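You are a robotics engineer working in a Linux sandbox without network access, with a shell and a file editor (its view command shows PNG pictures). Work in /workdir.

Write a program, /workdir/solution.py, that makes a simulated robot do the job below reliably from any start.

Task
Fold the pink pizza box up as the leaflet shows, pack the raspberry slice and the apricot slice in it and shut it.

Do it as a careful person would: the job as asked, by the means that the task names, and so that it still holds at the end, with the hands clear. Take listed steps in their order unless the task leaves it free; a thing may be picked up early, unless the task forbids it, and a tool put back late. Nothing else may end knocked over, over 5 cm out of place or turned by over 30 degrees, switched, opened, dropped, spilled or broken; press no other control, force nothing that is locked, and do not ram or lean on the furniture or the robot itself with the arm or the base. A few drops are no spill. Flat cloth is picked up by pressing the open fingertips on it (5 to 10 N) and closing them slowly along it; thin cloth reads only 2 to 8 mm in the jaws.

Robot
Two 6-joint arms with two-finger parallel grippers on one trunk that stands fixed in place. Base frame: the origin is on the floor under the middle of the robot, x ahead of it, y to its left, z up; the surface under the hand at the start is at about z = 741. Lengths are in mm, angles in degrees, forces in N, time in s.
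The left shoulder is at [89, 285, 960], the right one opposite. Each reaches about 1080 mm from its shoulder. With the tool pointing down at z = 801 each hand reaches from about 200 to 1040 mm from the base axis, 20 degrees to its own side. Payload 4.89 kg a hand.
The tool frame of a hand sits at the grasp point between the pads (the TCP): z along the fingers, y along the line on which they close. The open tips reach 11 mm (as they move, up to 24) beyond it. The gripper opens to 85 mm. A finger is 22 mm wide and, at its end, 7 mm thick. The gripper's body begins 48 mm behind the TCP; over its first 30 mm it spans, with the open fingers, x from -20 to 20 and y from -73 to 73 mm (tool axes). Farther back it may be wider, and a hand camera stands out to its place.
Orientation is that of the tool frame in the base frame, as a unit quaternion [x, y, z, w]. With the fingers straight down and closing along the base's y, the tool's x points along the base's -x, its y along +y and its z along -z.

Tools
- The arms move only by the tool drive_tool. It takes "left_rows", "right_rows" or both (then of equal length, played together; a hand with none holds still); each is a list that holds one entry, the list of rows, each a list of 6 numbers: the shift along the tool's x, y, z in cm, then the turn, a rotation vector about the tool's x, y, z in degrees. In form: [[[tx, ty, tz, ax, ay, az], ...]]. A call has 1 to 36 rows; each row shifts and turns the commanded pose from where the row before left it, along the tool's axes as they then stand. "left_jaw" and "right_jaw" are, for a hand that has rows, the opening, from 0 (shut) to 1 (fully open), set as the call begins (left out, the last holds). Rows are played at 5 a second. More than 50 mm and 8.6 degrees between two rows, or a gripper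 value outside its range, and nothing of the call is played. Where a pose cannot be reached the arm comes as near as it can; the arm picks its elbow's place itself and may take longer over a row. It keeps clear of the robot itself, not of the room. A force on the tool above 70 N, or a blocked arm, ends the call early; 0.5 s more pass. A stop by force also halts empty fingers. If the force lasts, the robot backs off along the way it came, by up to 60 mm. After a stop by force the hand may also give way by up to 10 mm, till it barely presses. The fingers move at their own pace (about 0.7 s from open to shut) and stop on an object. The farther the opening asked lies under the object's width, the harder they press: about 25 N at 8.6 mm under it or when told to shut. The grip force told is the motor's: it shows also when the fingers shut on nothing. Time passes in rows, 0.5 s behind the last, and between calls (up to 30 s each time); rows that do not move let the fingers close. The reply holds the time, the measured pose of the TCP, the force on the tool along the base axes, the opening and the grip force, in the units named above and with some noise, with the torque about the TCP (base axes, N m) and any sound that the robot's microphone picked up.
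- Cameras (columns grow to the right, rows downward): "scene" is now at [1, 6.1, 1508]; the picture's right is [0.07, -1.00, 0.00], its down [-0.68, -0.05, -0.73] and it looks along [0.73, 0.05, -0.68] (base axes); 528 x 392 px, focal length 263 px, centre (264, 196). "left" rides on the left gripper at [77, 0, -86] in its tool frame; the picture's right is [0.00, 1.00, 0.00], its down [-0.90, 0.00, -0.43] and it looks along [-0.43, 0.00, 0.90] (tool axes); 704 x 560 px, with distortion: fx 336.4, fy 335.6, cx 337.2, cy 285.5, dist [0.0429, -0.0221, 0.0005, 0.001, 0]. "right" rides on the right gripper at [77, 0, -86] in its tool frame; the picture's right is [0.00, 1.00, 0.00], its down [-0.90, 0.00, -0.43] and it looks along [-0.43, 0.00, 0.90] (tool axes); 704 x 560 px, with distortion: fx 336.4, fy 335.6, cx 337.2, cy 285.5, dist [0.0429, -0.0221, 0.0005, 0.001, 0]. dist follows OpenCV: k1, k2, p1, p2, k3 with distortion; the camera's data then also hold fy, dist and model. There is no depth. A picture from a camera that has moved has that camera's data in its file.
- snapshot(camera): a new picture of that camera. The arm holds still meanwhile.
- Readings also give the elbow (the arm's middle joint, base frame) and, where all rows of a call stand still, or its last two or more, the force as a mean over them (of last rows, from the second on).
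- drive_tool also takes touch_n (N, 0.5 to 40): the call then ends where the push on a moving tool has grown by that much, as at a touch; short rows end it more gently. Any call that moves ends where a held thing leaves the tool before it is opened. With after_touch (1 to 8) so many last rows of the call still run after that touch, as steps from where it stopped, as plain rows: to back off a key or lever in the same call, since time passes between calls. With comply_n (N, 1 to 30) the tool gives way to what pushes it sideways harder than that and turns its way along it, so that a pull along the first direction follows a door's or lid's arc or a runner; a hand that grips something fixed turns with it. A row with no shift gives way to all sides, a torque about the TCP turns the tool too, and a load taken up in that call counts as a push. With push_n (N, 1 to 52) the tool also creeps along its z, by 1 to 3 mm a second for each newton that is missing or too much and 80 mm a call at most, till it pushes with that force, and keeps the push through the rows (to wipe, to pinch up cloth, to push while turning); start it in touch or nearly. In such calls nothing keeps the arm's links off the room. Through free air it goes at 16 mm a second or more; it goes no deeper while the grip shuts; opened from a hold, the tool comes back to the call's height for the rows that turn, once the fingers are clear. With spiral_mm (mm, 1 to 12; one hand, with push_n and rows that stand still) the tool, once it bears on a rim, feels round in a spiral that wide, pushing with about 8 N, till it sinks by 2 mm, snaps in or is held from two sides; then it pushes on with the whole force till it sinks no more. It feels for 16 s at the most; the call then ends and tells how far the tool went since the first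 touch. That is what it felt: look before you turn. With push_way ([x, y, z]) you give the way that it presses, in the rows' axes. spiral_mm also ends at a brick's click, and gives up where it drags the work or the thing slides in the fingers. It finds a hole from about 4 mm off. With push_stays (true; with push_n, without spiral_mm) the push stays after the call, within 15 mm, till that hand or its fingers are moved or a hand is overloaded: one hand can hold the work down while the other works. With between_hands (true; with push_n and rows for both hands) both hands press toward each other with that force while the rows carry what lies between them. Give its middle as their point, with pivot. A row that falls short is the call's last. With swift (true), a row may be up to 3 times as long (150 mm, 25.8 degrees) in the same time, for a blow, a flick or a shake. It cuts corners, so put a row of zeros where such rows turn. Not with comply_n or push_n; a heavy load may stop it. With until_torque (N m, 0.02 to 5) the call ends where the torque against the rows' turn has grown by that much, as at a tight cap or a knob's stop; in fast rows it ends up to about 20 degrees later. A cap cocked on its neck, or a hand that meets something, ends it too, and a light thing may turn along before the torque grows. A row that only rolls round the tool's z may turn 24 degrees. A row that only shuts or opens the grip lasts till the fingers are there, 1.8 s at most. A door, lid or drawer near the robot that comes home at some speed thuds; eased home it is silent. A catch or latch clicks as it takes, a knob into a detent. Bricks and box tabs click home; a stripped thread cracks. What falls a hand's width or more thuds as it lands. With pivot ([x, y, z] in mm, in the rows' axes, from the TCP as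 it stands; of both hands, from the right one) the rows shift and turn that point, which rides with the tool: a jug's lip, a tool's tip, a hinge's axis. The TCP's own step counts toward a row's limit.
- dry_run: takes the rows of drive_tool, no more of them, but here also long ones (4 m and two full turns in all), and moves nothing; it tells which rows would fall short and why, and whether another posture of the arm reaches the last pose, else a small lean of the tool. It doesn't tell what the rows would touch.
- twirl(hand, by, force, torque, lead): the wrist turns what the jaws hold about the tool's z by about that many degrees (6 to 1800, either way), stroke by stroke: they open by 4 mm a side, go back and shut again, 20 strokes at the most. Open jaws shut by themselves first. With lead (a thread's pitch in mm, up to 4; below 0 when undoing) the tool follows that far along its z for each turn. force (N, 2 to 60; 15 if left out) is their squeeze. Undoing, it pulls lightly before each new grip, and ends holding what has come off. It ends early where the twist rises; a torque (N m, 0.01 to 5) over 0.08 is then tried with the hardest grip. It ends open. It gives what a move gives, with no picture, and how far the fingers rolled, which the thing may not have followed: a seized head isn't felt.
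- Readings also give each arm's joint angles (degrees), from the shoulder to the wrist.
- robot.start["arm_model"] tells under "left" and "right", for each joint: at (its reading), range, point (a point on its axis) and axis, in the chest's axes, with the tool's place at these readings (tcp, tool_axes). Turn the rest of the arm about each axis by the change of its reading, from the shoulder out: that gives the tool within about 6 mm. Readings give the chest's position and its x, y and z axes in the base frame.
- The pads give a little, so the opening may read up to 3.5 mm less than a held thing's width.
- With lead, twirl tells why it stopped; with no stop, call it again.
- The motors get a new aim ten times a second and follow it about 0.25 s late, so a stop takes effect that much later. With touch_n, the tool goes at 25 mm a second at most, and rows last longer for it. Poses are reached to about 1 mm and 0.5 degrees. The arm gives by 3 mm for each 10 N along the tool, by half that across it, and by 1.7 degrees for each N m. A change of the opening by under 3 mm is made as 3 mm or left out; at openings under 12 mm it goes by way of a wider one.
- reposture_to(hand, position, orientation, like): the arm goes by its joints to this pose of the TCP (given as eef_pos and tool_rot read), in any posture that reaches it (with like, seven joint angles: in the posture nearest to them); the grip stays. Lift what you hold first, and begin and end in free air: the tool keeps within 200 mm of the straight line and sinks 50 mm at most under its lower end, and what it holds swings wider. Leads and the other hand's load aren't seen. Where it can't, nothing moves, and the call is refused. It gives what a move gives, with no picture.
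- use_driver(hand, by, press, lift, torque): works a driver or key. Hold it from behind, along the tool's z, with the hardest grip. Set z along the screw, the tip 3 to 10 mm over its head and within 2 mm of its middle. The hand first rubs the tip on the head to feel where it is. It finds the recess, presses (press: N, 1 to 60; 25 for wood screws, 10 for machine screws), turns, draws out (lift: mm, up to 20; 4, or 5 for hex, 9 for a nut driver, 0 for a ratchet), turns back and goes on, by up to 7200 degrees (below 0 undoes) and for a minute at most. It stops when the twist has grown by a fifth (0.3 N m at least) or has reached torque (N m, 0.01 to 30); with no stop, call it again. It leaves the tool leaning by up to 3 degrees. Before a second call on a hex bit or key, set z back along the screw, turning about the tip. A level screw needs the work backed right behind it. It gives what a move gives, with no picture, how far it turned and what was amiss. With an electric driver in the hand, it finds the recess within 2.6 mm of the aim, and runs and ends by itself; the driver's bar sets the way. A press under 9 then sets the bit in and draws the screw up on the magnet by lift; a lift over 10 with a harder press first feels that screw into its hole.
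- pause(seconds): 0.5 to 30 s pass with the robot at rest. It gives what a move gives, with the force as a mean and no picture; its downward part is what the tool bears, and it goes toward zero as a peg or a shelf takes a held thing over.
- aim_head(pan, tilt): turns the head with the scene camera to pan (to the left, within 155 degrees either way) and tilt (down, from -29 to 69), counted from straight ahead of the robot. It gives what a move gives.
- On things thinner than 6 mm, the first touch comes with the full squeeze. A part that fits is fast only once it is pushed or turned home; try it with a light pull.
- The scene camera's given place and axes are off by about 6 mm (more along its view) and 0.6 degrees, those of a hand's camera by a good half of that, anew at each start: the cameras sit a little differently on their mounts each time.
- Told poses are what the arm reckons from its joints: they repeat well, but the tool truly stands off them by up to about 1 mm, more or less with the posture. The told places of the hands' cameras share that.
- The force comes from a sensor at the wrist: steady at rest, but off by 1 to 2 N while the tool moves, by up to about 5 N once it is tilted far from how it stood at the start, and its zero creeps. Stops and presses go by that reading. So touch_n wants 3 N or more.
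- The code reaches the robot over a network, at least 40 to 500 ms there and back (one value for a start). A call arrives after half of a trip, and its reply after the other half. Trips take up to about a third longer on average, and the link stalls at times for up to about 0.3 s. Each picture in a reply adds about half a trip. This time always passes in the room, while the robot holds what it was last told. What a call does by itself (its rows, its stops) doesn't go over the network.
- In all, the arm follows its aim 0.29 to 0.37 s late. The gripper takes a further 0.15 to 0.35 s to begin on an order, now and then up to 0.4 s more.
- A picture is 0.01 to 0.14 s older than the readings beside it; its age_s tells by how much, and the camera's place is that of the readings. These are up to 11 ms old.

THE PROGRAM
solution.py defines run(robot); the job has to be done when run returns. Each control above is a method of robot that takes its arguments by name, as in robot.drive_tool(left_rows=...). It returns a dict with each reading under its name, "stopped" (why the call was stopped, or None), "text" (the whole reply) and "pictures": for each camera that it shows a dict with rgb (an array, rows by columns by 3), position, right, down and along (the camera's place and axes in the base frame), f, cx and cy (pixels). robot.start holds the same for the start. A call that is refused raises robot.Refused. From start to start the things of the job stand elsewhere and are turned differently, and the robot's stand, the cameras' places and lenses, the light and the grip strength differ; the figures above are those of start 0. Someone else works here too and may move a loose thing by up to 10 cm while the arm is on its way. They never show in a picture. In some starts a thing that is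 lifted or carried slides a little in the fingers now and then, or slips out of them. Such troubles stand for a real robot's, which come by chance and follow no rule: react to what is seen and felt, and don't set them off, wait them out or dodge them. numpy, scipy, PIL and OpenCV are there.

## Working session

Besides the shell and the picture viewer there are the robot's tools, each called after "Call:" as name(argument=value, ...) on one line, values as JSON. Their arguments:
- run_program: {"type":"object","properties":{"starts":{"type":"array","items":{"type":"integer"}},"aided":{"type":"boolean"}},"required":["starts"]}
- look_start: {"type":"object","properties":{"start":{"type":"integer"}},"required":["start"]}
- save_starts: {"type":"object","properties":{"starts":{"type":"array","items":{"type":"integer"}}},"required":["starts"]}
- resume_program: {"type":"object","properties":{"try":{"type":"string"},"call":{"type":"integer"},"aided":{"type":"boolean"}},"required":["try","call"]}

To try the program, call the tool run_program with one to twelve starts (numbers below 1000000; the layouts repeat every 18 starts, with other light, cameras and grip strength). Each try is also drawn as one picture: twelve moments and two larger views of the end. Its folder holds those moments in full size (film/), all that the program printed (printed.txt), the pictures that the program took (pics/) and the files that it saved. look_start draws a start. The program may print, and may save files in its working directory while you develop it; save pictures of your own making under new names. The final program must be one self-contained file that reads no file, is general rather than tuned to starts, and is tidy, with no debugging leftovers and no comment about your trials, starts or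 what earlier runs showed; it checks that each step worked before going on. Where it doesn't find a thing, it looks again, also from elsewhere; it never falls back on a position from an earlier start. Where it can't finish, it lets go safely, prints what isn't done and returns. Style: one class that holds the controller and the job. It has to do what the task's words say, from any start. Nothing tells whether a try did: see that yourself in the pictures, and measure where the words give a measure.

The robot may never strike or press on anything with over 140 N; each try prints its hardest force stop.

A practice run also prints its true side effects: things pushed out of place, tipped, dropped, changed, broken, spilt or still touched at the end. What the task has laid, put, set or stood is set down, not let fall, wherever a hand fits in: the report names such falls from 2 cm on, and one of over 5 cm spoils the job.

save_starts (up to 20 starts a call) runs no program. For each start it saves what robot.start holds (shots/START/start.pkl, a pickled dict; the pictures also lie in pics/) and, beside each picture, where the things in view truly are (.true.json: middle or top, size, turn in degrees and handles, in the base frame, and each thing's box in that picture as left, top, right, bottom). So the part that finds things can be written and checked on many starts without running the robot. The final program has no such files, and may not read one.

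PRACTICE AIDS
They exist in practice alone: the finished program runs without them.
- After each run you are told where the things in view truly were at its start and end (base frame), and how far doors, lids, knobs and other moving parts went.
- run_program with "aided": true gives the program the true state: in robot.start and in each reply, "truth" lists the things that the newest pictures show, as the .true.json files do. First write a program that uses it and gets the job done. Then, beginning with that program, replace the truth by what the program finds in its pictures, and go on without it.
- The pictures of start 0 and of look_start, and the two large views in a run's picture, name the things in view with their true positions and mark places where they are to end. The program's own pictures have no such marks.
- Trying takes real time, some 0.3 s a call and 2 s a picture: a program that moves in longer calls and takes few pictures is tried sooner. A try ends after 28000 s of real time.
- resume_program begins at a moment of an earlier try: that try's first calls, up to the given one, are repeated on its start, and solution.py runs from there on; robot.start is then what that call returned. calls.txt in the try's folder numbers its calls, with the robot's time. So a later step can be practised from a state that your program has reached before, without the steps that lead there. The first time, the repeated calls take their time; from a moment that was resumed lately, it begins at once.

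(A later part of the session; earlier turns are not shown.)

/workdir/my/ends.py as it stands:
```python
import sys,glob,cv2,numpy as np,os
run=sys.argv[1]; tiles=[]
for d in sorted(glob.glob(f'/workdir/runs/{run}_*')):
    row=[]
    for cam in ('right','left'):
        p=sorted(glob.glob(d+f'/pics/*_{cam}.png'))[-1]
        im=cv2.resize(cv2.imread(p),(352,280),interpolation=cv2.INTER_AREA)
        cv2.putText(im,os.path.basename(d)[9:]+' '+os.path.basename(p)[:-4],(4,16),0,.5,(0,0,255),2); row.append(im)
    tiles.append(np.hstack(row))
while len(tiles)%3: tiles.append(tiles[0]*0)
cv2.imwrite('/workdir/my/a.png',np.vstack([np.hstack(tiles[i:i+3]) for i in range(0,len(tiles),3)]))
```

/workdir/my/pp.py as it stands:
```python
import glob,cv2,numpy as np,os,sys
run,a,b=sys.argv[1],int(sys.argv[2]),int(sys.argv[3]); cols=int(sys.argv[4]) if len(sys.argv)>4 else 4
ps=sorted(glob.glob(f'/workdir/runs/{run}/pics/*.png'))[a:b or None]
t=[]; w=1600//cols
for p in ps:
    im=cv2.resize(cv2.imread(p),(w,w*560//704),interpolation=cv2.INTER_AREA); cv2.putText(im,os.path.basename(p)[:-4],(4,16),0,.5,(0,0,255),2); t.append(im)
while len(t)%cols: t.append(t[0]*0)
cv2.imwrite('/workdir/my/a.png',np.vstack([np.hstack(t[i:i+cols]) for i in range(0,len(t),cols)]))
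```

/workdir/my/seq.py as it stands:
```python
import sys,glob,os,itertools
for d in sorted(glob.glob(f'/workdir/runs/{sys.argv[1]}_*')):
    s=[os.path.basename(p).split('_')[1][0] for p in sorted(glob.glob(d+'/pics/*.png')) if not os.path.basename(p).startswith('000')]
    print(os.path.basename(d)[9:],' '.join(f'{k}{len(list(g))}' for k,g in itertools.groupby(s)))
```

View /workdir/my/b.png

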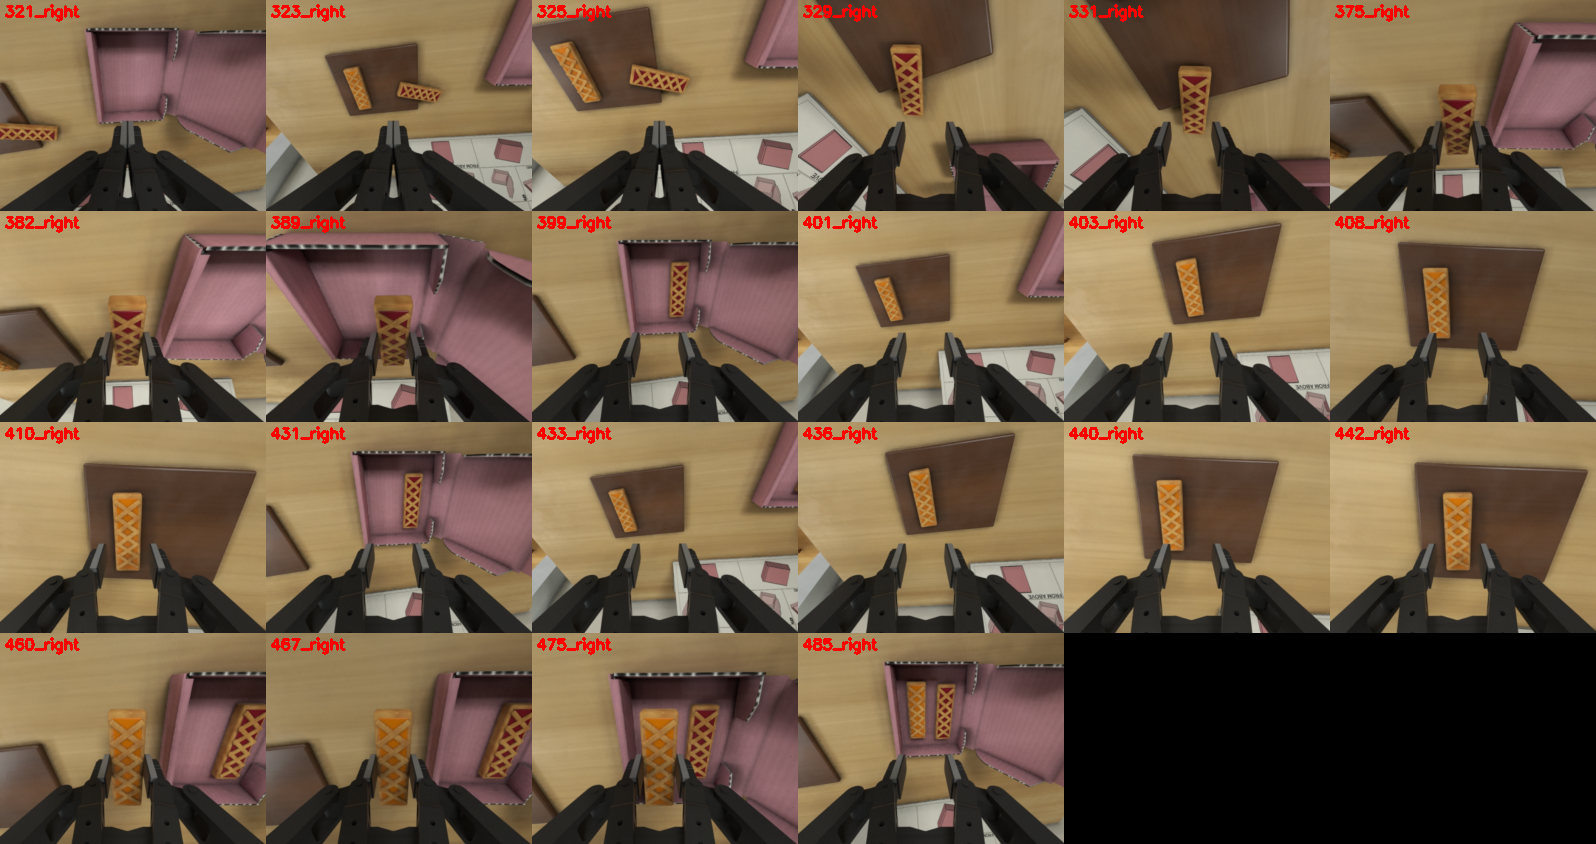

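View /workdir/my/a.png

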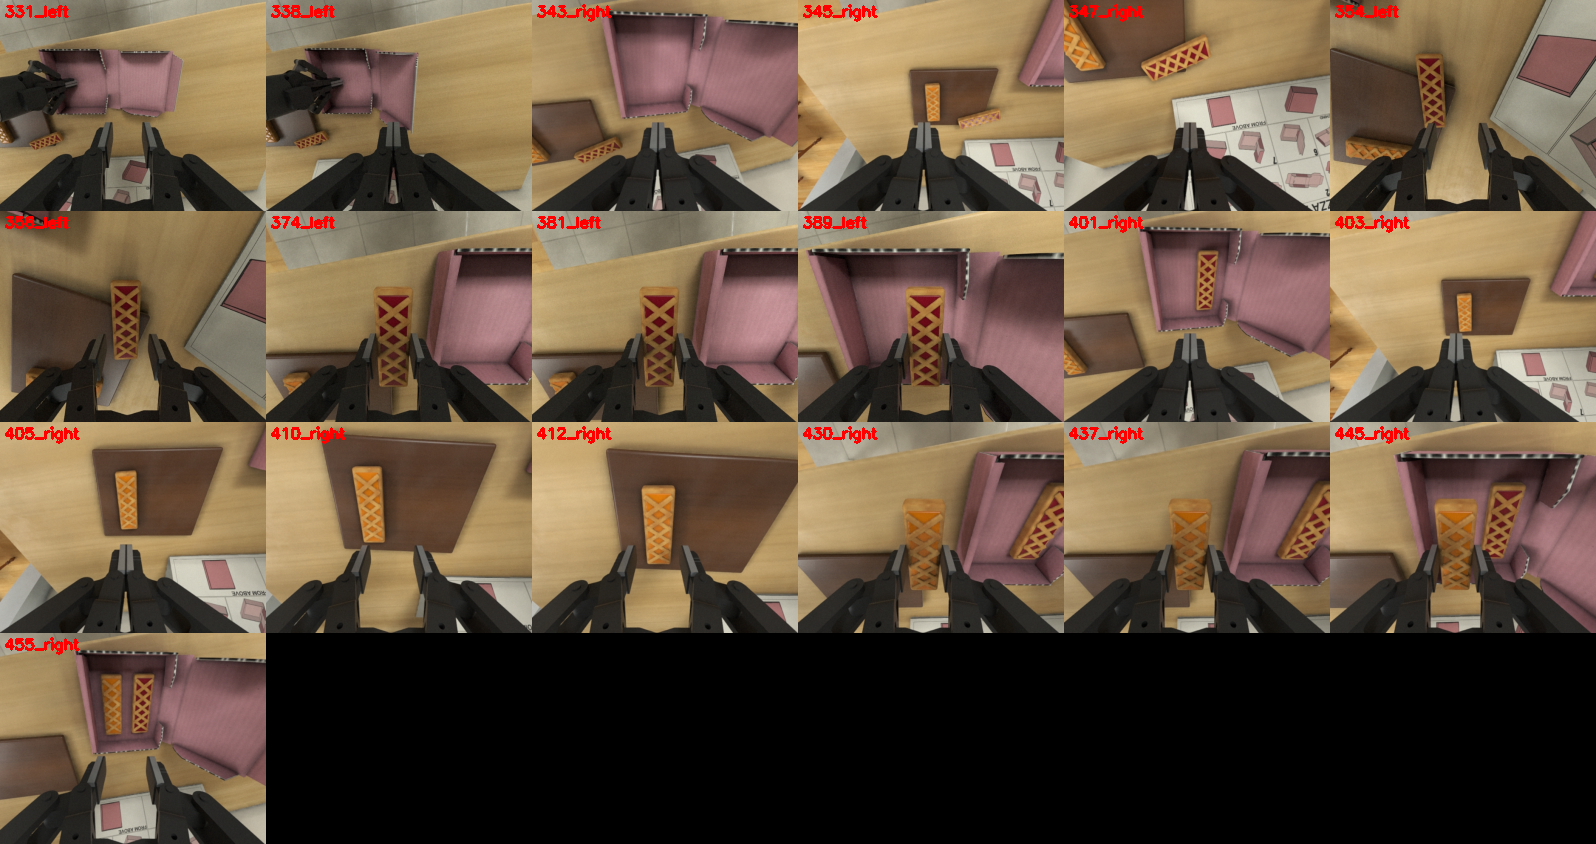

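```bash
cd /workdir && ls runs/065_start720007/pics/*.png | head -16 | xargs -n1 basename | tr '\n' ' '; echo; head -12 runs/065_start720007/calls.txt | cut -c1-160; python3 my/pp.py 065_start720007 0 12 6 && cp my/a.png my/b.png && python3 my/pp.py 065_start720016 0 12 6 && python3 -c "
import cv2,numpy as np
a=cv2.imread('/workdir/my/b.png');b=cv2.imread('/workdir/my/a.png');cv2.imwrite('/workdir/my/c.png',np.vstack([a,b]))"; ls runs/065_start720007 runs/065_start720007/film
```

```text
000_left.png 000_right.png 000_scene.png 006_scene.png 008_left.png 011_left.png 013_left.png 016_left.png 018_left.png 021_left.png 027_left.png 036_left.png 045_left.png 049_right.png 052_right.png 054_right.png 
1 1.1 s drive_tool
2 3.6 s drive_tool
3 4.7 s drive_tool
4 7.4 s drive_tool
5 7.5 s snapshot
6 11.9 s drive_tool
7 12.0 s snapshot
8 13.4 s drive_tool
9 13.4 s snapshot
10 16.8 s drive_tool
11 16.9 s snapshot
12 20.2 s drive_tool
runs/065_start720007:
calls.txt
film
film.png
pics
printed.txt
solution.py

runs/065_start720007/film:
00_0s.png
01_32s.png
02_66s.png
03_102s.png
04_148s.png
05_213s.png
06_271s.png
07_379s.png
08_525s.png
09_652s.png
10_763s.png
11_847s.png
```

View /workdir/my/c.png

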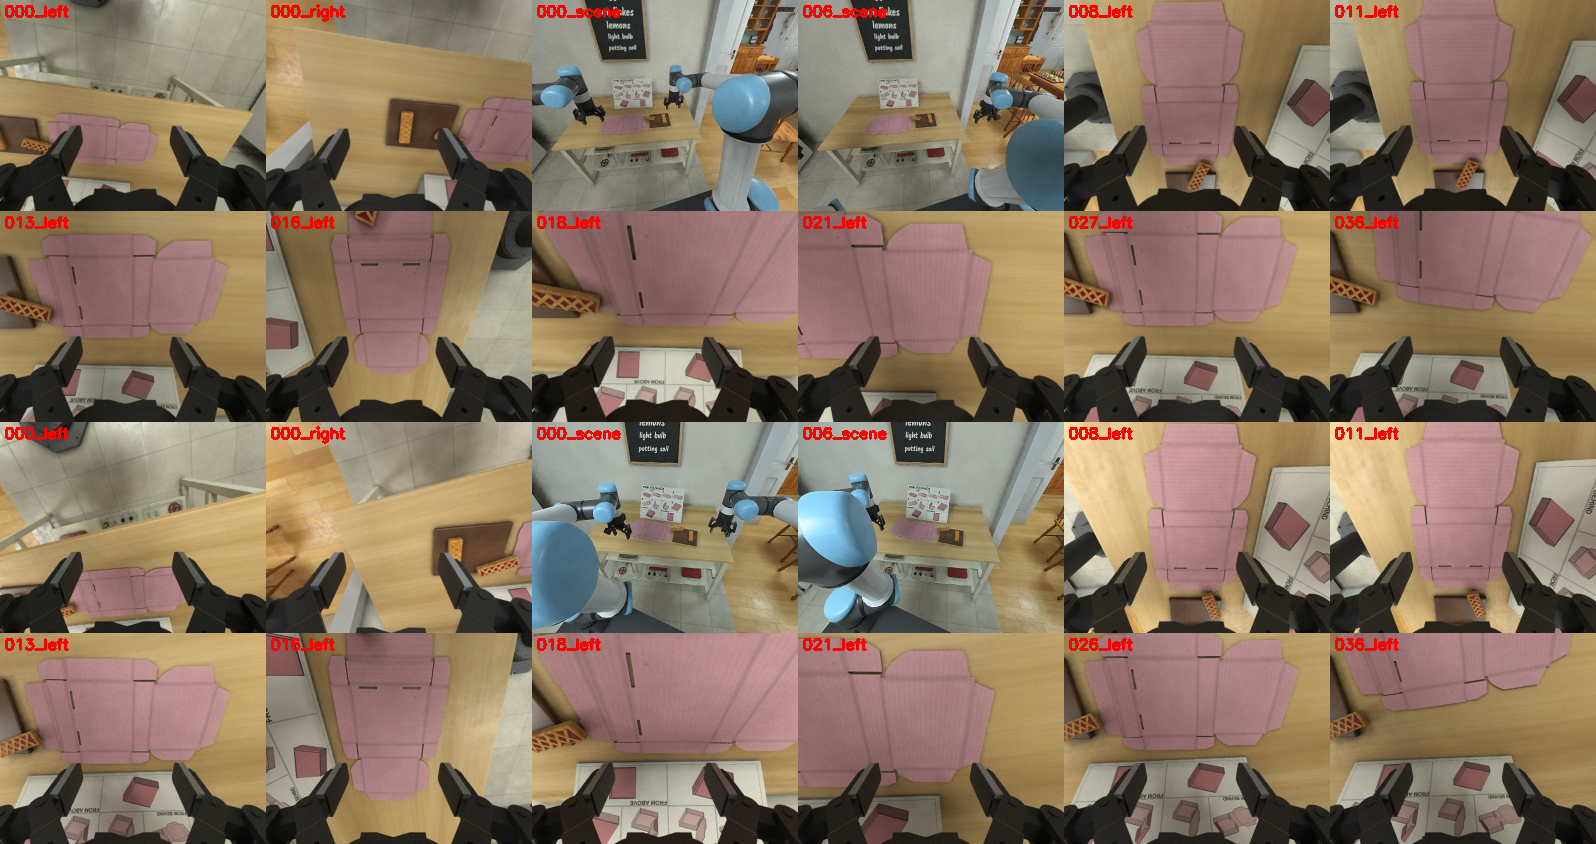

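Call:
run_program(starts=[720018,720019,720020,720021,720022,720023,810000,810001,810002,810003,810004,810005])

```text
start 720018: the program ran to its end; ended at 840 s after 397 calls; force stops 0; side effects: none; picture: runs/066_start720018/film.png
truly, at the start (base frame, mm): pink pizza box middle [827.0, 199.0, 746.0], turned 23.0 degrees; raspberry slice middle [767.0, -8.0, 765.0], turned -32.0 degrees; pink pizza box inside top [826.0, 200.0, 747.0], turned 23.0 degrees; apricot slice middle [845.0, -131.0, 765.0], turned 10.0 degrees; pink pizza box left lid wing middle [674.0, 324.0, 746.0], turned to 0.0 degrees (shut 90.0, open 0.0); pink pizza box left back ear middle [700.0, 240.0, 746.0], turned to 0.0 degrees (shut 90.0, open 0.0); pink pizza box lid middle [759.0, 357.0, 746.0], turned to 0.0 degrees (shut 90.0, open 0.0); pink pizza box lid flap middle [728.0, 430.0, 746.0], turned to 0.0 degrees (shut 90.0, open 0.0); pink pizza box back wall middle [792.0, 280.0, 746.0], turned to -0.0 degrees (shut 90.0, open 0.0); pink pizza box left side middle [734.0, 159.0, 746.0], turned to 0.0 degrees (shut 90.0, open 0.0); pink pizza box right lid wing middle [843.0, 395.0, 746.0], turned to 0.0 degrees (shut 90.0, open 0.0); pink pizza box right back ear middle [885.0, 319.0, 746.0], turned to 0.0 degrees (shut 90.0, open 0.0); pastry board middle [840.0, -87.0, 750.0], turned -83.0 degrees; pink pizza box left front ear middle [769.0, 76.0, 746.0], turned to -0.0 degrees (shut 90.0, open 0.0); pink pizza box front wall middle [862.0, 117.0, 746.0], turned to -0.0 degrees (shut 90.0, open 0.0); pink pizza box right side middle [920.0, 238.0, 746.0], turned to 0.0 degrees (shut 90.0, open 0.0)
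truly, at the end (base frame, mm): pink pizza box middle [720.0, 218.0, 746.0], turned 5.0 degrees; pink pizza box left back ear middle [655.0, 279.0, 765.0], turned to 89.2 degrees (shut 90.0, open 0.0)
truly, parts that move: pink pizza box left lid wing turns from 90 (shut) to 0 (open) degrees: 0 at the start, 0 to 161.1 on the way, 88.5 at the end; pink pizza box left back ear turns from 90 (shut) to 0 (open) degrees: 0 at the start, -78.3 to 149.1 on the way, 89.2 at the end; pink pizza box lid turns from 90 (shut) to 0 (open) degrees: 0 at the start, -1.6 to 93 on the way, 93 at the end; pink pizza box lid flap turns from 90 (shut) to 0 (open) degrees: 0 at the start, 0 to 106.2 on the way, 86.1 at the end; pink pizza box back wall turns from 90 (shut) to 0 (open) degrees: -0 at the start, -0.4 to 90.7 on the way, 86.7 at the end; pink pizza box left side turns from 90 (shut) to 0 (open) degrees: 0 at the start, 0 to 160.5 on the way, 88.9 at the end; pink pizza box right lid wing turns from 90 (shut) to 0 (open) degrees: 0 at the start, 0 to 161.1 on the way, 89.3 at the end; pink pizza box right back ear turns from 90 (shut) to 0 (open) degrees: 0 at the start, -77.2 to 150.2 on the way, 89.2 at the end

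start 720019: the program ran to its end; ended at 780 s after 378 calls; force stops 0; side effects: none; picture: runs/066_start720019/film.png
truly, at the start (base frame, mm): pink pizza box middle [782.0, 185.0, 740.0], turned 5.0 degrees; raspberry slice middle [850.0, -71.0, 759.0], turned 172.0 degrees; pink pizza box inside top [782.0, 187.0, 742.0], turned 5.0 degrees; apricot slice middle [812.0, -152.0, 759.0], turned 9.0 degrees; pink pizza box left back ear middle [674.0, 264.0, 740.0], turned to 0.0 degrees (shut 90.0, open 0.0); pink pizza box left lid wing middle [676.0, 352.0, 740.0], turned to 0.0 degrees (shut 90.0, open 0.0); pink pizza box left side middle [681.0, 177.0, 740.0], turned to 0.0 degrees (shut 90.0, open 0.0); pink pizza box back wall middle [774.0, 274.0, 740.0], turned to -0.0 degrees (shut 90.0, open 0.0); pink pizza box lid middle [767.0, 357.0, 740.0], turned to 0.0 degrees (shut 90.0, open 0.0); pink pizza box lid flap middle [761.0, 436.0, 740.0], turned to 0.0 degrees (shut 90.0, open 0.0); pink pizza box left front ear middle [689.0, 87.0, 740.0], turned to -0.0 degrees (shut 90.0, open 0.0); pink pizza box right lid wing middle [858.0, 367.0, 740.0], turned to 0.0 degrees (shut 90.0, open 0.0); pink pizza box right back ear middle [875.0, 282.0, 740.0], turned to 0.0 degrees (shut 90.0, open 0.0); pink pizza box front wall middle [790.0, 97.0, 740.0], turned to -0.0 degrees (shut 90.0, open 0.0); pink pizza box right side middle [883.0, 194.0, 740.0], turned to 0.0 degrees (shut 90.0, open 0.0); pastry board middle [807.0, -107.0, 745.0], turned -84.0 degrees
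truly, at the end (base frame, mm): pink pizza box middle [753.0, 192.0, 740.0], turned 4.0 degrees
truly, parts that move: pink pizza box left back ear turns from 90 (shut) to 0 (open) degrees: 0 at the start, -78.9 to 151.6 on the way, 89.3 at the end; pink pizza box left lid wing turns from 90 (shut) to 0 (open) degrees: 0 at the start, 0 to 161.9 on the way, 89.2 at the end; pink pizza box left side turns from 90 (shut) to 0 (open) degrees: 0 at the start, 0 to 161 on the way, 88.9 at the end; pink pizza box back wall turns from 90 (shut) to 0 (open) degrees: -0 at the start, -0.4 to 90.7 on the way, 86.7 at the end; pink pizza box lid turns from 90 (shut) to 0 (open) degrees: 0 at the start, -1.5 to 92.9 on the way, 92.9 at the end; pink pizza box lid flap turns from 90 (shut) to 0 (open) degrees: 0 at the start, 0 to 100.4 on the way, 86.2 at the end; pink pizza box left front ear turns from 90 (shut) to 0 (open) degrees: -0 at the start, -78.9 to 168.7 on the way, 89.5 at the end; pink pizza box right lid wing turns from 90 (shut) to 0 (open) degrees: 0 at the start, 0 to 161.7 on the way, 89.1 at the end

start 720020: the program ran to its end; ended at 832 s after 400 calls; force stops 0; side effects: none; picture: runs/066_start720020/film.png
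truly, at the start (base frame, mm): pink pizza box middle [826.0, 133.0, 737.0], turned -17.0 degrees; raspberry slice middle [915.0, -62.0, 756.0], turned 135.0 degrees; pink pizza box inside top [826.0, 135.0, 739.0], turned -17.0 degrees; apricot slice middle [859.0, -180.0, 756.0], turned 12.0 degrees; pink pizza box left back ear middle [754.0, 246.0, 737.0], turned to 0.0 degrees (shut 90.0, open 0.0); pink pizza box left lid wing middle [788.0, 327.0, 737.0], turned to 0.0 degrees (shut 90.0, open 0.0); pink pizza box left side middle [729.0, 162.0, 737.0], turned to 0.0 degrees (shut 90.0, open 0.0); pink pizza box lid middle [875.0, 298.0, 737.0], turned to 0.0 degrees (shut 90.0, open 0.0); pink pizza box back wall middle [851.0, 218.0, 737.0], turned to -0.0 degrees (shut 90.0, open 0.0); pink pizza box left front ear middle [703.0, 76.0, 737.0], turned to -0.0 degrees (shut 90.0, open 0.0); pink pizza box lid flap middle [897.0, 374.0, 737.0], turned to 0.0 degrees (shut 90.0, open 0.0); pastry board middle [852.0, -136.0, 742.0], turned -81.0 degrees; pink pizza box inner wall middle [787.0, 4.0, 737.0], turned to 0.0 degrees (shut 90.0, open 0.0); pink pizza box front wall middle [800.0, 48.0, 737.0], turned to -0.0 degrees (shut 90.0, open 0.0); pink pizza box right lid wing middle [963.0, 274.0, 737.0], turned to 0.0 degrees (shut 90.0, open 0.0); pink pizza box wall top middle [794.0, 26.0, 737.0], turned to 0.0 degrees (shut 90.0, open 0.0)
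truly, at the end (base frame, mm): pink pizza box middle [774.0, 180.0, 737.0], turned -14.0 degrees
truly, parts that move: pink pizza box left back ear turns from 90 (shut) to 0 (open) degrees: 0 at the start, -78.3 to 148.9 on the way, 89.2 at the end; pink pizza box left lid wing turns from 90 (shut) to 0 (open) degrees: 0 at the start, 0 to 162.6 on the way, 89.2 at the end; pink pizza box left side turns from 90 (shut) to 0 (open) degrees: 0 at the start, 0 to 160.6 on the way, 88.9 at the end; pink pizza box lid turns from 90 (shut) to 0 (open) degrees: 0 at the start, -1.3 to 93.1 on the way, 93.1 at the end; pink pizza box back wall turns from 90 (shut) to 0 (open) degrees: -0 at the start, -0.4 to 90.7 on the way, 86.7 at the end; pink pizza box left front ear turns from 90 (shut) to 0 (open) degrees: -0 at the start, -78.4 to 171.4 on the way, 89.5 at the end; pink pizza box lid flap turns from 90 (shut) to 0 (open) degrees: 0 at the start, 0 to 103.5 on the way, 86.1 at the end; pink pizza box inner wall turns from 90 (shut) to 0 (open) degrees: 0 at the start, 0 to 109.1 on the way, 91.2 at the end

start 720021: the program ran to its end; ended at 774 s after 392 calls; force stops 0; side effects: none; picture: runs/066_start720021/film.png
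truly, at the start (base frame, mm): pink pizza box middle [831.0, 308.0, 749.0], turned 37.0 degrees; raspberry slice middle [839.0, 23.0, 768.0], turned 34.0 degrees; pink pizza box inside top [830.0, 310.0, 751.0], turned 37.0 degrees; apricot slice middle [978.0, -3.0, 768.0], turned 48.0 degrees; pink pizza box lid flap middle [678.0, 508.0, 749.0], turned to 0.0 degrees (shut 90.0, open 0.0); pink pizza box left lid wing middle [652.0, 392.0, 749.0], turned to 0.0 degrees (shut 90.0, open 0.0); pink pizza box lid middle [726.0, 445.0, 749.0], turned to 0.0 degrees (shut 90.0, open 0.0); pink pizza box right lid wing middle [798.0, 503.0, 749.0], turned to 0.0 degrees (shut 90.0, open 0.0); pink pizza box back wall middle [777.0, 379.0, 749.0], turned to -0.0 degrees (shut 90.0, open 0.0); pink pizza box left back ear middle [698.0, 317.0, 749.0], turned to 0.0 degrees (shut 90.0, open 0.0); pink pizza box right back ear middle [858.0, 439.0, 749.0], turned to 0.0 degrees (shut 90.0, open 0.0); pink pizza box left side middle [751.0, 247.0, 749.0], turned to 0.0 degrees (shut 90.0, open 0.0); pink pizza box right side middle [912.0, 370.0, 749.0], turned to 0.0 degrees (shut 90.0, open 0.0); box leaflet middle [1034.0, 446.0, 880.0], turned -42.0 degrees; pink pizza box front wall middle [885.0, 238.0, 749.0], turned to -0.0 degrees (shut 90.0, open 0.0); pink pizza box left front ear middle [806.0, 176.0, 749.0], turned to -0.0 degrees (shut 90.0, open 0.0)
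truly, at the end (base frame, mm): pink pizza box middle [727.0, 260.0, 749.0], turned 30.0 degrees; pink pizza box left back ear middle [642.0, 287.0, 769.0], turned to 89.4 degrees (shut 90.0, open 0.0); pink pizza box back wall middle [691.0, 320.0, 769.0], turned to 86.7 degrees (shut 90.0, open 0.0)
truly, parts that move: pink pizza box lid flap turns from 90 (shut) to 0 (open) degrees: 0 at the start, 0 to 104 on the way, 86.3 at the end; pink pizza box left lid wing turns from 90 (shut) to 0 (open) degrees: 0 at the start, 0 to 162 on the way, 89.2 at the end; pink pizza box lid turns from 90 (shut) to 0 (open) degrees: 0 at the start, -1.4 to 92.8 on the way, 92.8 at the end; pink pizza box right lid wing turns from 90 (shut) to 0 (open) degrees: 0 at the start, 0 to 162.1 on the way, 89 at the end; pink pizza box back wall turns from 90 (shut) to 0 (open) degrees: -0 at the start, -0.4 to 90.7 on the way, 86.7 at the end; pink pizza box left back ear turns from 90 (shut) to 0 (open) degrees: 0 at the start, -78.7 to 150.4 on the way, 89.4 at the end; pink pizza box right back ear turns from 90 (shut) to 0 (open) degrees: 0 at the start, -77 to 148.8 on the way, 89.4 at the end; pink pizza box left side turns from 90 (shut) to 0 (open) degrees: 0 at the start, 0 to 160.7 on the way, 88.9 at the end

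start 720022: the program ran to its end; ended at 1059 s after 450 calls; force stops 0; side effects: none; picture: runs/066_start720022/film.png
truly, at the start (base frame, mm): pink pizza box middle [806.0, 16.0, 749.0], turned -1.0 degrees; raspberry slice middle [703.0, -180.0, 767.0], turned -18.0 degrees; pink pizza box inside top [806.0, 17.0, 751.0], turned -1.0 degrees; apricot slice middle [757.0, -311.0, 768.0], turned -17.0 degrees; pink pizza box left back ear middle [708.0, 106.0, 749.0], turned to 0.0 degrees (shut 90.0, open 0.0); pink pizza box left side middle [705.0, 18.0, 749.0], turned to 0.0 degrees (shut 90.0, open 0.0); pink pizza box left lid wing middle [719.0, 193.0, 749.0], turned to 0.0 degrees (shut 90.0, open 0.0); pastry board middle [773.0, -269.0, 754.0], turned -110.0 degrees; pink pizza box left front ear middle [703.0, -72.0, 749.0], turned to -0.0 degrees (shut 90.0, open 0.0); pink pizza box back wall middle [809.0, 104.0, 749.0], turned to -0.0 degrees (shut 90.0, open 0.0); pink pizza box lid middle [811.0, 188.0, 749.0], turned to 0.0 degrees (shut 90.0, open 0.0); pink pizza box front wall middle [804.0, -73.0, 749.0], turned to -0.0 degrees (shut 90.0, open 0.0); pink pizza box lid flap middle [813.0, 267.0, 749.0], turned to 0.0 degrees (shut 90.0, open 0.0); pink pizza box inner wall middle [803.0, -118.0, 749.0], turned to 0.0 degrees (shut 90.0, open 0.0); pink pizza box wall top middle [804.0, -96.0, 749.0], turned to 0.0 degrees (shut 90.0, open 0.0)
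truly, at the end (base frame, mm): pink pizza box middle [766.0, 126.0, 749.0], turned -7.0 degrees
truly, parts that move: pink pizza box left back ear turns from 90 (shut) to 0 (open) degrees: 0 at the start, -78.9 to 148.1 on the way, 89.2 at the end; pink pizza box left side turns from 90 (shut) to 0 (open) degrees: 0 at the start, 0 to 161 on the way, 88.9 at the end; pink pizza box left lid wing turns from 90 (shut) to 0 (open) degrees: 0 at the start, 0 to 164.6 on the way, 89.2 at the end; pink pizza box left front ear turns from 90 (shut) to 0 (open) degrees: -0 at the start, -78.9 to 168.7 on the way, 89.5 at the end; pink pizza box back wall turns from 90 (shut) to 0 (open) degrees: -0 at the start, -0.3 to 90.7 on the way, 86.7 at the end; pink pizza box lid turns from 90 (shut) to 0 (open) degrees: 0 at the start, -1.3 to 93 on the way, 93 at the end; pink pizza box front wall turns from 90 (shut) to 0 (open) degrees: -0 at the start, -0.1 to 90.7 on the way, 89.2 at the end; pink pizza box lid flap turns from 90 (shut) to 0 (open) degrees: 0 at the start, 0 to 101.7 on the way, 86.1 at the end

start 720023: the program ran to its end; ended at 906 s after 419 calls; force stops 0; side effects: none; picture: runs/066_start720023/film.png
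truly, at the start (base frame, mm): pink pizza box middle [801.0, 145.0, 742.0], turned 7.0 degrees; raspberry slice middle [844.0, -41.0, 761.0], turned -77.0 degrees; pink pizza box inside top [801.0, 147.0, 744.0], turned 7.0 degrees; apricot slice middle [843.0, -182.0, 761.0], turned 10.0 degrees; pink pizza box left lid wing middle [688.0, 307.0, 742.0], turned to 0.0 degrees (shut 90.0, open 0.0); pink pizza box left back ear middle [690.0, 220.0, 742.0], turned to 0.0 degrees (shut 90.0, open 0.0); pastry board middle [837.0, -138.0, 747.0], turned -83.0 degrees; pink pizza box left side middle [701.0, 133.0, 742.0], turned to 0.0 degrees (shut 90.0, open 0.0); pink pizza box lid middle [779.0, 316.0, 742.0], turned to 0.0 degrees (shut 90.0, open 0.0); pink pizza box lid flap middle [769.0, 395.0, 742.0], turned to 0.0 degrees (shut 90.0, open 0.0); pink pizza box back wall middle [790.0, 233.0, 742.0], turned to -0.0 degrees (shut 90.0, open 0.0); pink pizza box left front ear middle [712.0, 43.0, 742.0], turned to -0.0 degrees (shut 90.0, open 0.0); pink pizza box inner wall middle [818.0, 12.0, 742.0], turned to 0.0 degrees (shut 90.0, open 0.0)
truly, at the end (base frame, mm): pink pizza box middle [744.0, 197.0, 742.0], turned 6.0 degrees
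truly, parts that move: pink pizza box left lid wing turns from 90 (shut) to 0 (open) degrees: 0 at the start, 0 to 160.2 on the way, 89.1 at the end; pink pizza box left back ear turns from 90 (shut) to 0 (open) degrees: 0 at the start, -78.9 to 148.4 on the way, 89.3 at the end; pink pizza box left side turns from 90 (shut) to 0 (open) degrees: 0 at the start, 0 to 160.7 on the way, 88.9 at the end; pink pizza box lid turns from 90 (shut) to 0 (open) degrees: 0 at the start, -1.6 to 93 on the way, 93 at the end; pink pizza box lid flap turns from 90 (shut) to 0 (open) degrees: 0 at the start, 0 to 102.6 on the way, 86.2 at the end; pink pizza box back wall turns from 90 (shut) to 0 (open) degrees: -0 at the start, -0.3 to 90.7 on the way, 86.7 at the end; pink pizza box left front ear turns from 90 (shut) to 0 (open) degrees: -0 at the start, -78.9 to 166.4 on the way, 89.5 at the end; pink pizza box inner wall turns from 90 (shut) to 0 (open) degrees: 0 at the start, 0 to 109.7 on the way, 91.9 at the end

start 810000: the program ran to its end; ended at 848 s after 415 calls; force stops 0; side effects: none; picture: runs/066_start810000/film.png
truly, at the start (base frame, mm): pink pizza box middle [827.0, 199.0, 737.0], turned 23.0 degrees; raspberry slice middle [767.0, -8.0, 756.0], turned -32.0 degrees; pink pizza box inside top [826.0, 200.0, 739.0], turned 23.0 degrees; apricot slice middle [845.0, -131.0, 756.0], turned 10.0 degrees; pink pizza box left lid wing middle [674.0, 324.0, 737.0], turned to 0.0 degrees (shut 90.0, open 0.0); pink pizza box lid flap middle [728.0, 430.0, 737.0], turned to 0.0 degrees (shut 90.0, open 0.0); pink pizza box lid middle [759.0, 357.0, 737.0], turned to 0.0 degrees (shut 90.0, open 0.0); pastry board middle [840.0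, -87.0, 742.0], turned -83.0 degrees; pink pizza box left back ear middle [700.0, 240.0, 737.0], turned to 0.0 degrees (shut 90.0, open 0.0); pink pizza box left front ear middle [769.0, 76.0, 737.0], turned to -0.0 degrees (shut 90.0, open 0.0); pink pizza box back wall middle [792.0, 280.0, 737.0], turned to -0.0 degrees (shut 90.0, open 0.0); pink pizza box right lid wing middle [843.0, 395.0, 737.0], turned to 0.0 degrees (shut 90.0, open 0.0); pink pizza box left side middle [734.0, 159.0, 737.0], turned to 0.0 degrees (shut 90.0, open 0.0); pink pizza box right back ear middle [885.0, 319.0, 737.0], turned to 0.0 degrees (shut 90.0, open 0.0); pink pizza box inner wall middle [879.0, 75.0, 737.0], turned to 0.0 degrees (shut 90.0, open 0.0); pink pizza box wall top middle [871.0, 96.0, 737.0], turned to 0.0 degrees (shut 90.0, open 0.0)
truly, at the end (base frame, mm): pink pizza box middle [727.0, 221.0, 737.0], turned -2.0 degrees; pink pizza box left back ear middle [669.0, 288.0, 757.0], turned to 89.2 degrees (shut 90.0, open 0.0)
truly, parts that move: pink pizza box left lid wing turns from 90 (shut) to 0 (open) degrees: 0 at the start, 0 to 162.6 on the way, 89.5 at the end; pink pizza box lid flap turns from 90 (shut) to 0 (open) degrees: 0 at the start, 0 to 98.5 on the way, 86.2 at the end; pink pizza box lid turns from 90 (shut) to 0 (open) degrees: 0 at the start, -1.4 to 92.9 on the way, 92.9 at the end; pink pizza box left back ear turns from 90 (shut) to 0 (open) degrees: 0 at the start, -78.9 to 149.6 on the way, 89.2 at the end; pink pizza box left front ear turns from 90 (shut) to 0 (open) degrees: -0 at the start, -78.9 to 168.8 on the way, 89.5 at the end; pink pizza box back wall turns from 90 (shut) to 0 (open) degrees: -0 at the start,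 -0.3 to 90.7 on the way, 86.7 at the end; pink pizza box right lid wing turns from 90 (shut) to 0 (open) degrees: 0 at the start, 0 to 161 on the way, 89.4 at the end; pink pizza box left side turns from 90 (shut) to 0 (open) degrees: 0 at the start, 0 to 160.8 on the way, 88.9 at the end

start 810001: the program ran to its end; ended at 795 s after 407 calls; force stops 0; side effects: none; picture: runs/066_start810001/film.png
truly, at the start (base frame, mm): pink pizza box middle [782.0, 185.0, 749.0], turned 5.0 degrees; raspberry slice middle [850.0, -71.0, 768.0], turned 172.0 degrees; pink pizza box inside top [782.0, 187.0, 750.0], turned 5.0 degrees; apricot slice middle [812.0, -152.0, 768.0], turned 9.0 degrees; pink pizza box left side middle [681.0, 177.0, 749.0], turned to 0.0 degrees (shut 90.0, open 0.0); pink pizza box left back ear middle [674.0, 264.0, 749.0], turned to 0.0 degrees (shut 90.0, open 0.0); pink pizza box left front ear middle [689.0, 87.0, 749.0], turned to -0.0 degrees (shut 90.0, open 0.0); pink pizza box left lid wing middle [676.0, 352.0, 749.0], turned to 0.0 degrees (shut 90.0, open 0.0); pink pizza box back wall middle [774.0, 274.0, 749.0], turned to -0.0 degrees (shut 90.0, open 0.0); pink pizza box front wall middle [790.0, 97.0, 749.0], turned to -0.0 degrees (shut 90.0, open 0.0); pastry board middle [807.0, -107.0, 753.0], turned -84.0 degrees; pink pizza box wall top middle [792.0, 74.0, 749.0], turned to 0.0 degrees (shut 90.0, open 0.0); pink pizza box lid middle [767.0, 357.0, 749.0], turned to 0.0 degrees (shut 90.0, open 0.0); pink pizza box inner wall middle [793.0, 52.0, 749.0], turned to 0.0 degrees (shut 90.0, open 0.0); pink pizza box lid flap middle [761.0, 436.0, 749.0], turned to 0.0 degrees (shut 90.0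, open 0.0); pink pizza box right side middle [883.0, 194.0, 749.0], turned to 0.0 degrees (shut 90.0, open 0.0)
truly, at the end (base frame, mm): pink pizza box middle [741.0, 192.0, 749.0], turned 4.0 degrees
truly, parts that move: pink pizza box left side turns from 90 (shut) to 0 (open) degrees: 0 at the start, 0 to 160.8 on the way, 88.9 at the end; pink pizza box left back ear turns from 90 (shut) to 0 (open) degrees: 0 at the start, -78.9 to 149.2 on the way, 89.2 at the end; pink pizza box left front ear turns from 90 (shut) to 0 (open) degrees: -0 at the start, -78.9 to 168.9 on the way, 89.5 at the end; pink pizza box left lid wing turns from 90 (shut) to 0 (open) degrees: 0 at the start, 0 to 162.5 on the way, 88.8 at the end; pink pizza box back wall turns from 90 (shut) to 0 (open) degrees: -0 at the start, -0.3 to 90.7 on the way, 86.7 at the end; pink pizza box front wall turns from 90 (shut) to 0 (open) degrees: -0 at the start, -0.1 to 90.7 on the way, 89.2 at the end; pink pizza box wall top turns from 90 (shut) to 0 (open) degrees: 0 at the start, 0 to 98.4 on the way, 87 at the end; pink pizza box lid turns from 90 (shut) to 0 (open) degrees: 0 at the start, -1.7 to 93 on the way, 93 at the end

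start 810002: the program ran to its end; ended at 872 s after 429 calls; force stops 0; side effects: none; picture: runs/066_start810002/film.png
truly, at the start (base frame, mm): pink pizza box middle [826.0, 133.0, 741.0], turned -17.0 degrees; raspberry slice middle [915.0, -62.0, 760.0], turned 135.0 degrees; pink pizza box inside top [826.0, 135.0, 743.0], turned -17.0 degrees; apricot slice middle [859.0, -180.0, 760.0], turned 12.0 degrees; pink pizza box left back ear middle [754.0, 246.0, 741.0], turned to 0.0 degrees (shut 90.0, open 0.0); pink pizza box left lid wing middle [788.0, 327.0, 741.0], turned to 0.0 degrees (shut 90.0, open 0.0); pink pizza box left side middle [729.0, 162.0, 741.0], turned to 0.0 degrees (shut 90.0, open 0.0); pastry board middle [852.0, -136.0, 746.0], turned -81.0 degrees; pink pizza box lid middle [875.0, 298.0, 741.0], turned to 0.0 degrees (shut 90.0, open 0.0); pink pizza box back wall middle [851.0, 218.0, 741.0], turned to -0.0 degrees (shut 90.0, open 0.0); pink pizza box left front ear middle [703.0, 76.0, 741.0], turned to -0.0 degrees (shut 90.0, open 0.0); pink pizza box lid flap middle [897.0, 374.0, 741.0], turned to 0.0 degrees (shut 90.0, open 0.0); pink pizza box inner wall middle [787.0, 4.0, 741.0], turned to 0.0 degrees (shut 90.0, open 0.0); pink pizza box wall top middle [794.0, 26.0, 741.0], turned to 0.0 degrees (shut 90.0, open 0.0); pink pizza box front wall middle [800.0, 48.0, 741.0], turned to -0.0 degrees (shut 90.0, open 0.0); pink pizza box right lid wing middle [963.0, 274.0, 741.0], turned to 0.0 degrees (shut 90.0, open 0.0)
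truly, at the end (base frame, mm): pink pizza box middle [774.0, 179.0, 741.0], turned -14.0 degrees
truly, parts that move: pink pizza box left back ear turns from 90 (shut) to 0 (open) degrees: 0 at the start, -77.7 to 151.2 on the way, 89.3 at the end; pink pizza box left lid wing turns from 90 (shut) to 0 (open) degrees: 0 at the start, 0 to 161.6 on the way, 88.5 at the end; pink pizza box left side turns from 90 (shut) to 0 (open) degrees: 0 at the start, 0 to 160.4 on the way, 88.9 at the end; pink pizza box lid turns from 90 (shut) to 0 (open) degrees: 0 at the start, -1.6 to 92.9 on the way, 92.9 at the end; pink pizza box back wall turns from 90 (shut) to 0 (open) degrees: -0 at the start, -0.4 to 90.7 on the way, 86.7 at the end; pink pizza box left front ear turns from 90 (shut) to 0 (open) degrees: -0 at the start, -77.8 to 168.1 on the way, 89.5 at the end; pink pizza box lid flap turns from 90 (shut) to 0 (open) degrees: 0 at the start, 0 to 102.8 on the way, 86.2 at the end; pink pizza box inner wall turns from 90 (shut) to 0 (open) degrees: 0 at the start, 0 to 108.9 on the way, 93.9 at the end

start 810003: the program ran to its end; ended at 830 s after 430 calls; force stops 0; side effects: none; picture: runs/066_start810003/film.png
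truly, at the start (base frame, mm): pink pizza box middle [831.0, 308.0, 733.0], turned 37.0 degrees; raspberry slice middle [839.0, 23.0, 752.0], turned 34.0 degrees; pink pizza box inside top [830.0, 310.0, 735.0], turned 37.0 degrees; apricot slice middle [978.0, -3.0, 752.0], turned 48.0 degrees; pink pizza box left lid wing middle [652.0, 392.0, 733.0], turned to 0.0 degrees (shut 90.0, open 0.0); pink pizza box left back ear middle [698.0, 317.0, 733.0], turned to 0.0 degrees (shut 90.0, open 0.0); pink pizza box lid middle [726.0, 445.0, 733.0], turned to 0.0 degrees (shut 90.0, open 0.0); pink pizza box lid flap middle [678.0, 508.0, 733.0], turned to 0.0 degrees (shut 90.0, open 0.0); pink pizza box back wall middle [777.0, 379.0, 733.0], turned to -0.0 degrees (shut 90.0, open 0.0); pink pizza box left side middle [751.0, 247.0, 733.0], turned to 0.0 degrees (shut 90.0, open 0.0); pink pizza box right lid wing middle [798.0, 503.0, 733.0], turned to 0.0 degrees (shut 90.0, open 0.0); pink pizza box right back ear middle [858.0, 439.0, 733.0], turned to 0.0 degrees (shut 90.0, open 0.0); pink pizza box left front ear middle [806.0, 176.0, 733.0], turned to -0.0 degrees (shut 90.0, open 0.0); pink pizza box right side middle [912.0, 370.0, 733.0], turned to 0.0 degrees (shut 90.0, open 0.0); pink pizza box front wall middle [885.0, 238.0, 733.0], turned to -0.0 degrees (shut 90.0, open 0.0); pink pizza box wall top middle [899.0, 220.0, 733.0], turned to 0.0 degrees (shut 90.0, open 0.0)
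truly, at the end (base frame, mm): pink pizza box middle [726.0, 262.0, 733.0], turned 30.0 degrees; pink pizza box left back ear middle [641.0, 290.0, 753.0], turned to 89.3 degrees (shut 90.0, open 0.0); pink pizza box back wall middle [691.0, 323.0, 753.0], turned to 86.7 degrees (shut 90.0, open 0.0)
truly, parts that move: pink pizza box left lid wing turns from 90 (shut) to 0 (open) degrees: 0 at the start, 0 to 161.1 on the way, 88.7 at the end; pink pizza box left back ear turns from 90 (shut) to 0 (open) degrees: 0 at the start, -78.6 to 150.8 on the way, 89.3 at the end; pink pizza box lid turns from 90 (shut) to 0 (open) degrees: 0 at the start, -1.6 to 92.8 on the way, 92.8 at the end; pink pizza box lid flap turns from 90 (shut) to 0 (open) degrees: 0 at the start, 0 to 105 on the way, 86.3 at the end; pink pizza box back wall turns from 90 (shut) to 0 (open) degrees: -0 at the start, -0.4 to 90.7 on the way, 86.7 at the end; pink pizza box left side turns from 90 (shut) to 0 (open) degrees: 0 at the start, 0 to 160.7 on the way, 88.9 at the end; pink pizza box right lid wing turns from 90 (shut) to 0 (open) degrees: 0 at the start, 0 to 161.9 on the way, 89.4 at the end; pink pizza box right back ear turns from 90 (shut) to 0 (open) degrees: 0 at the start, -77.1 to 151.1 on the way, 89.3 at the end

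start 810004: the program ran to its end; ended at 848 s after 407 calls; force stops 0; side effects: none; picture: runs/066_start810004/film.png
truly, at the start (base frame, mm): pink pizza box middle [806.0, 16.0, 740.0], turned -1.0 degrees; raspberry slice middle [703.0, -180.0, 757.0], turned -18.0 degrees; pink pizza box inside top [806.0, 17.0, 741.0], turned -1.0 degrees; apricot slice middle [757.0, -311.0, 759.0], turned -17.0 degrees; pastry board middle [773.0, -269.0, 744.0], turned -110.0 degrees; pink pizza box left back ear middle [708.0, 106.0, 740.0], turned to 0.0 degrees (shut 90.0, open 0.0); pink pizza box left lid wing middle [719.0, 193.0, 740.0], turned to 0.0 degrees (shut 90.0, open 0.0); pink pizza box left side middle [705.0, 18.0, 740.0], turned to 0.0 degrees (shut 90.0, open 0.0); pink pizza box left front ear middle [703.0, -72.0, 740.0], turned to -0.0 degrees (shut 90.0, open 0.0); pink pizza box back wall middle [809.0, 104.0, 740.0], turned to -0.0 degrees (shut 90.0, open 0.0); pink pizza box lid middle [811.0, 188.0, 740.0], turned to 0.0 degrees (shut 90.0, open 0.0); pink pizza box inner wall middle [803.0, -118.0, 740.0], turned to 0.0 degrees (shut 90.0, open 0.0); pink pizza box lid flap middle [813.0, 267.0, 740.0], turned to 0.0 degrees (shut 90.0, open 0.0)
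truly, at the end (base frame, mm): pink pizza box middle [769.0, 138.0, 740.0], turned -6.0 degrees
truly, parts that move: pink pizza box left back ear turns from 90 (shut) to 0 (open) degrees: 0 at the start, -78.8 to 149.5 on the way, 89.3 at the end; pink pizza box left lid wing turns from 90 (shut) to 0 (open) degrees: 0 at the start, 0 to 161.1 on the way, 88.9 at the end; pink pizza box left side turns from 90 (shut) to 0 (open) degrees: 0 at the start, 0 to 160.7 on the way, 88.9 at the end; pink pizza box left front ear turns from 90 (shut) to 0 (open) degrees: -0 at the start, -78.8 to 169 on the way, 89.5 at the end; pink pizza box back wall turns from 90 (shut) to 0 (open) degrees: -0 at the start, -0.4 to 90.7 on the way, 86.7 at the end; pink pizza box lid turns from 90 (shut) to 0 (open) degrees: 0 at the start, -1.6 to 93 on the way, 93 at the end; pink pizza box inner wall turns from 90 (shut) to 0 (open) degrees: 0 at the start, 0 to 108.5 on the way, 91.7 at the end; pink pizza box lid flap turns from 90 (shut) to 0 (open) degrees: 0 at the start, 0 to 101.8 on the way, 86.1 at the end

start 810005: the program ran to its end; ended at 826 s after 386 calls; force stops 0; side effects: none; picture: runs/066_start810005/film.png
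truly, at the start (base frame, mm): pink pizza box middle [801.0, 145.0, 734.0], turned 7.0 degrees; raspberry slice middle [844.0, -41.0, 753.0], turned -77.0 degrees; pink pizza box inside top [801.0, 147.0, 736.0], turned 7.0 degrees; apricot slice middle [843.0, -182.0, 753.0], turned 10.0 degrees; pink pizza box left lid wing middle [688.0, 307.0, 734.0], turned to 0.0 degrees (shut 90.0, open 0.0); pink pizza box left back ear middle [690.0, 220.0, 734.0], turned to 0.0 degrees (shut 90.0, open 0.0); pink pizza box lid middle [779.0, 316.0, 734.0], turned to 0.0 degrees (shut 90.0, open 0.0); pink pizza box lid flap middle [769.0, 395.0, 734.0], turned to 0.0 degrees (shut 90.0, open 0.0); pink pizza box left side middle [701.0, 133.0, 734.0], turned to 0.0 degrees (shut 90.0, open 0.0); pink pizza box back wall middle [790.0, 233.0, 734.0], turned to -0.0 degrees (shut 90.0, open 0.0); pink pizza box right lid wing middle [870.0, 330.0, 734.0], turned to 0.0 degrees (shut 90.0, open 0.0); pink pizza box left front ear middle [712.0, 43.0, 734.0], turned to -0.0 degrees (shut 90.0, open 0.0); pink pizza box right back ear middle [890.0, 245.0, 734.0], turned to 0.0 degrees (shut 90.0, open 0.0)
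truly, at the end (base frame, mm): pink pizza box middle [741.0, 195.0, 734.0], turned 5.0 degrees
truly, parts that move: pink pizza box left lid wing turns from 90 (shut) to 0 (open) degrees: 0 at the start, 0 to 161.5 on the way, 88.6 at the end; pink pizza box left back ear turns from 90 (shut) to 0 (open) degrees: 0 at the start, -78.9 to 149.9 on the way, 89.3 at the end; pink pizza box lid turns from 90 (shut) to 0 (open) degrees: 0 at the start, -1.5 to 92.9 on the way, 92.9 at the end; pink pizza box lid flap turns from 90 (shut) to 0 (open) degrees: 0 at the start, 0 to 104.7 on the way, 86.2 at the end; pink pizza box left side turns from 90 (shut) to 0 (open) degrees: 0 at the start, 0 to 160.9 on the way, 88.9 at the end; pink pizza box back wall turns from 90 (shut) to 0 (open) degrees: -0 at the start, -0.3 to 90.7 on the way, 86.7 at the end; pink pizza box right lid wing turns from 90 (shut) to 0 (open) degrees: 0 at the start, 0 to 164 on the way, 87.3 at the end; pink pizza box left front ear turns from 90 (shut) to 0 (open) degrees: -0 at the start, -78.9 to 166.9 on the way, 89.5 at the end
```

```bash
cd /workdir && python3 my/ends.py 066 && python3 my/seq.py 066; wc -c runs/066_*/printed.txt runs/065_*/printed.txt | tail -26; cmp solution.py my/final_065.py && echo same
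```

```text
720018 s1 l9 r3 l9 r4 l3 r3 l11 r17 l3
720019 s1 l8 r3 l10 r4 l3 r3 l11 r17 l3
720020 s1 l9 r3 l10 r4 l3 r3 l11 r22 l3
720021 s1 l9 r3 l13 r3 l3 r3 l11 r20 l3
720022 s1 l9 r3 l9 r4 l3 r3 l11 r7 l1 r7 l1 r1 l3
720023 s1 l9 r3 l10 r4 l3 r3 l11 r17 l3
810000 s1 l9 r3 l9 r4 l3 r3 l11 r17 l3
810001 s1 l9 r3 l10 r4 l3 r3 l11 r17 l3
810002 s1 l9 r3 l10 r4 l3 r3 l11 r17 l3
810003 s1 l9 r3 l13 r3 l3 r3 l11 r17 l3
810004 s1 l9 r3 l10 r4 l3 r3 l11 r17 l3
810005 s1 l9 r3 l9 r4 l3 r3 l10 r22 l3
0 runs/066_start720018/printed.txt
0 runs/066_start720019/printed.txt
0 runs/066_start720020/printed.txt
0 runs/066_start720021/printed.txt
0 runs/066_start720022/printed.txt
0 runs/066_start720023/printed.txt
0 runs/066_start810000/printed.txt
0 runs/066_start810001/printed.txt
0 runs/066_start810002/printed.txt
0 runs/066_start810003/printed.txt
0 runs/066_start810004/printed.txt
0 runs/066_start810005/printed.txt
0 runs/065_start720006/printed.txt
0 runs/065_start720007/printed.txt
0 runs/065_start720008/printed.txt
0 runs/065_start720009/printed.txt
0 runs/065_start720010/printed.txt
0 runs/065_start720011/printed.txt
0 runs/065_start720012/printed.txt
0 runs/065_start720013/printed.txt
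0 runs/065_start720014/printed.txt
0 runs/065_start720015/printed.txt
0 runs/065_start720016/printed.txt
0 runs/065_start720017/printed.txt
0 total
same
```

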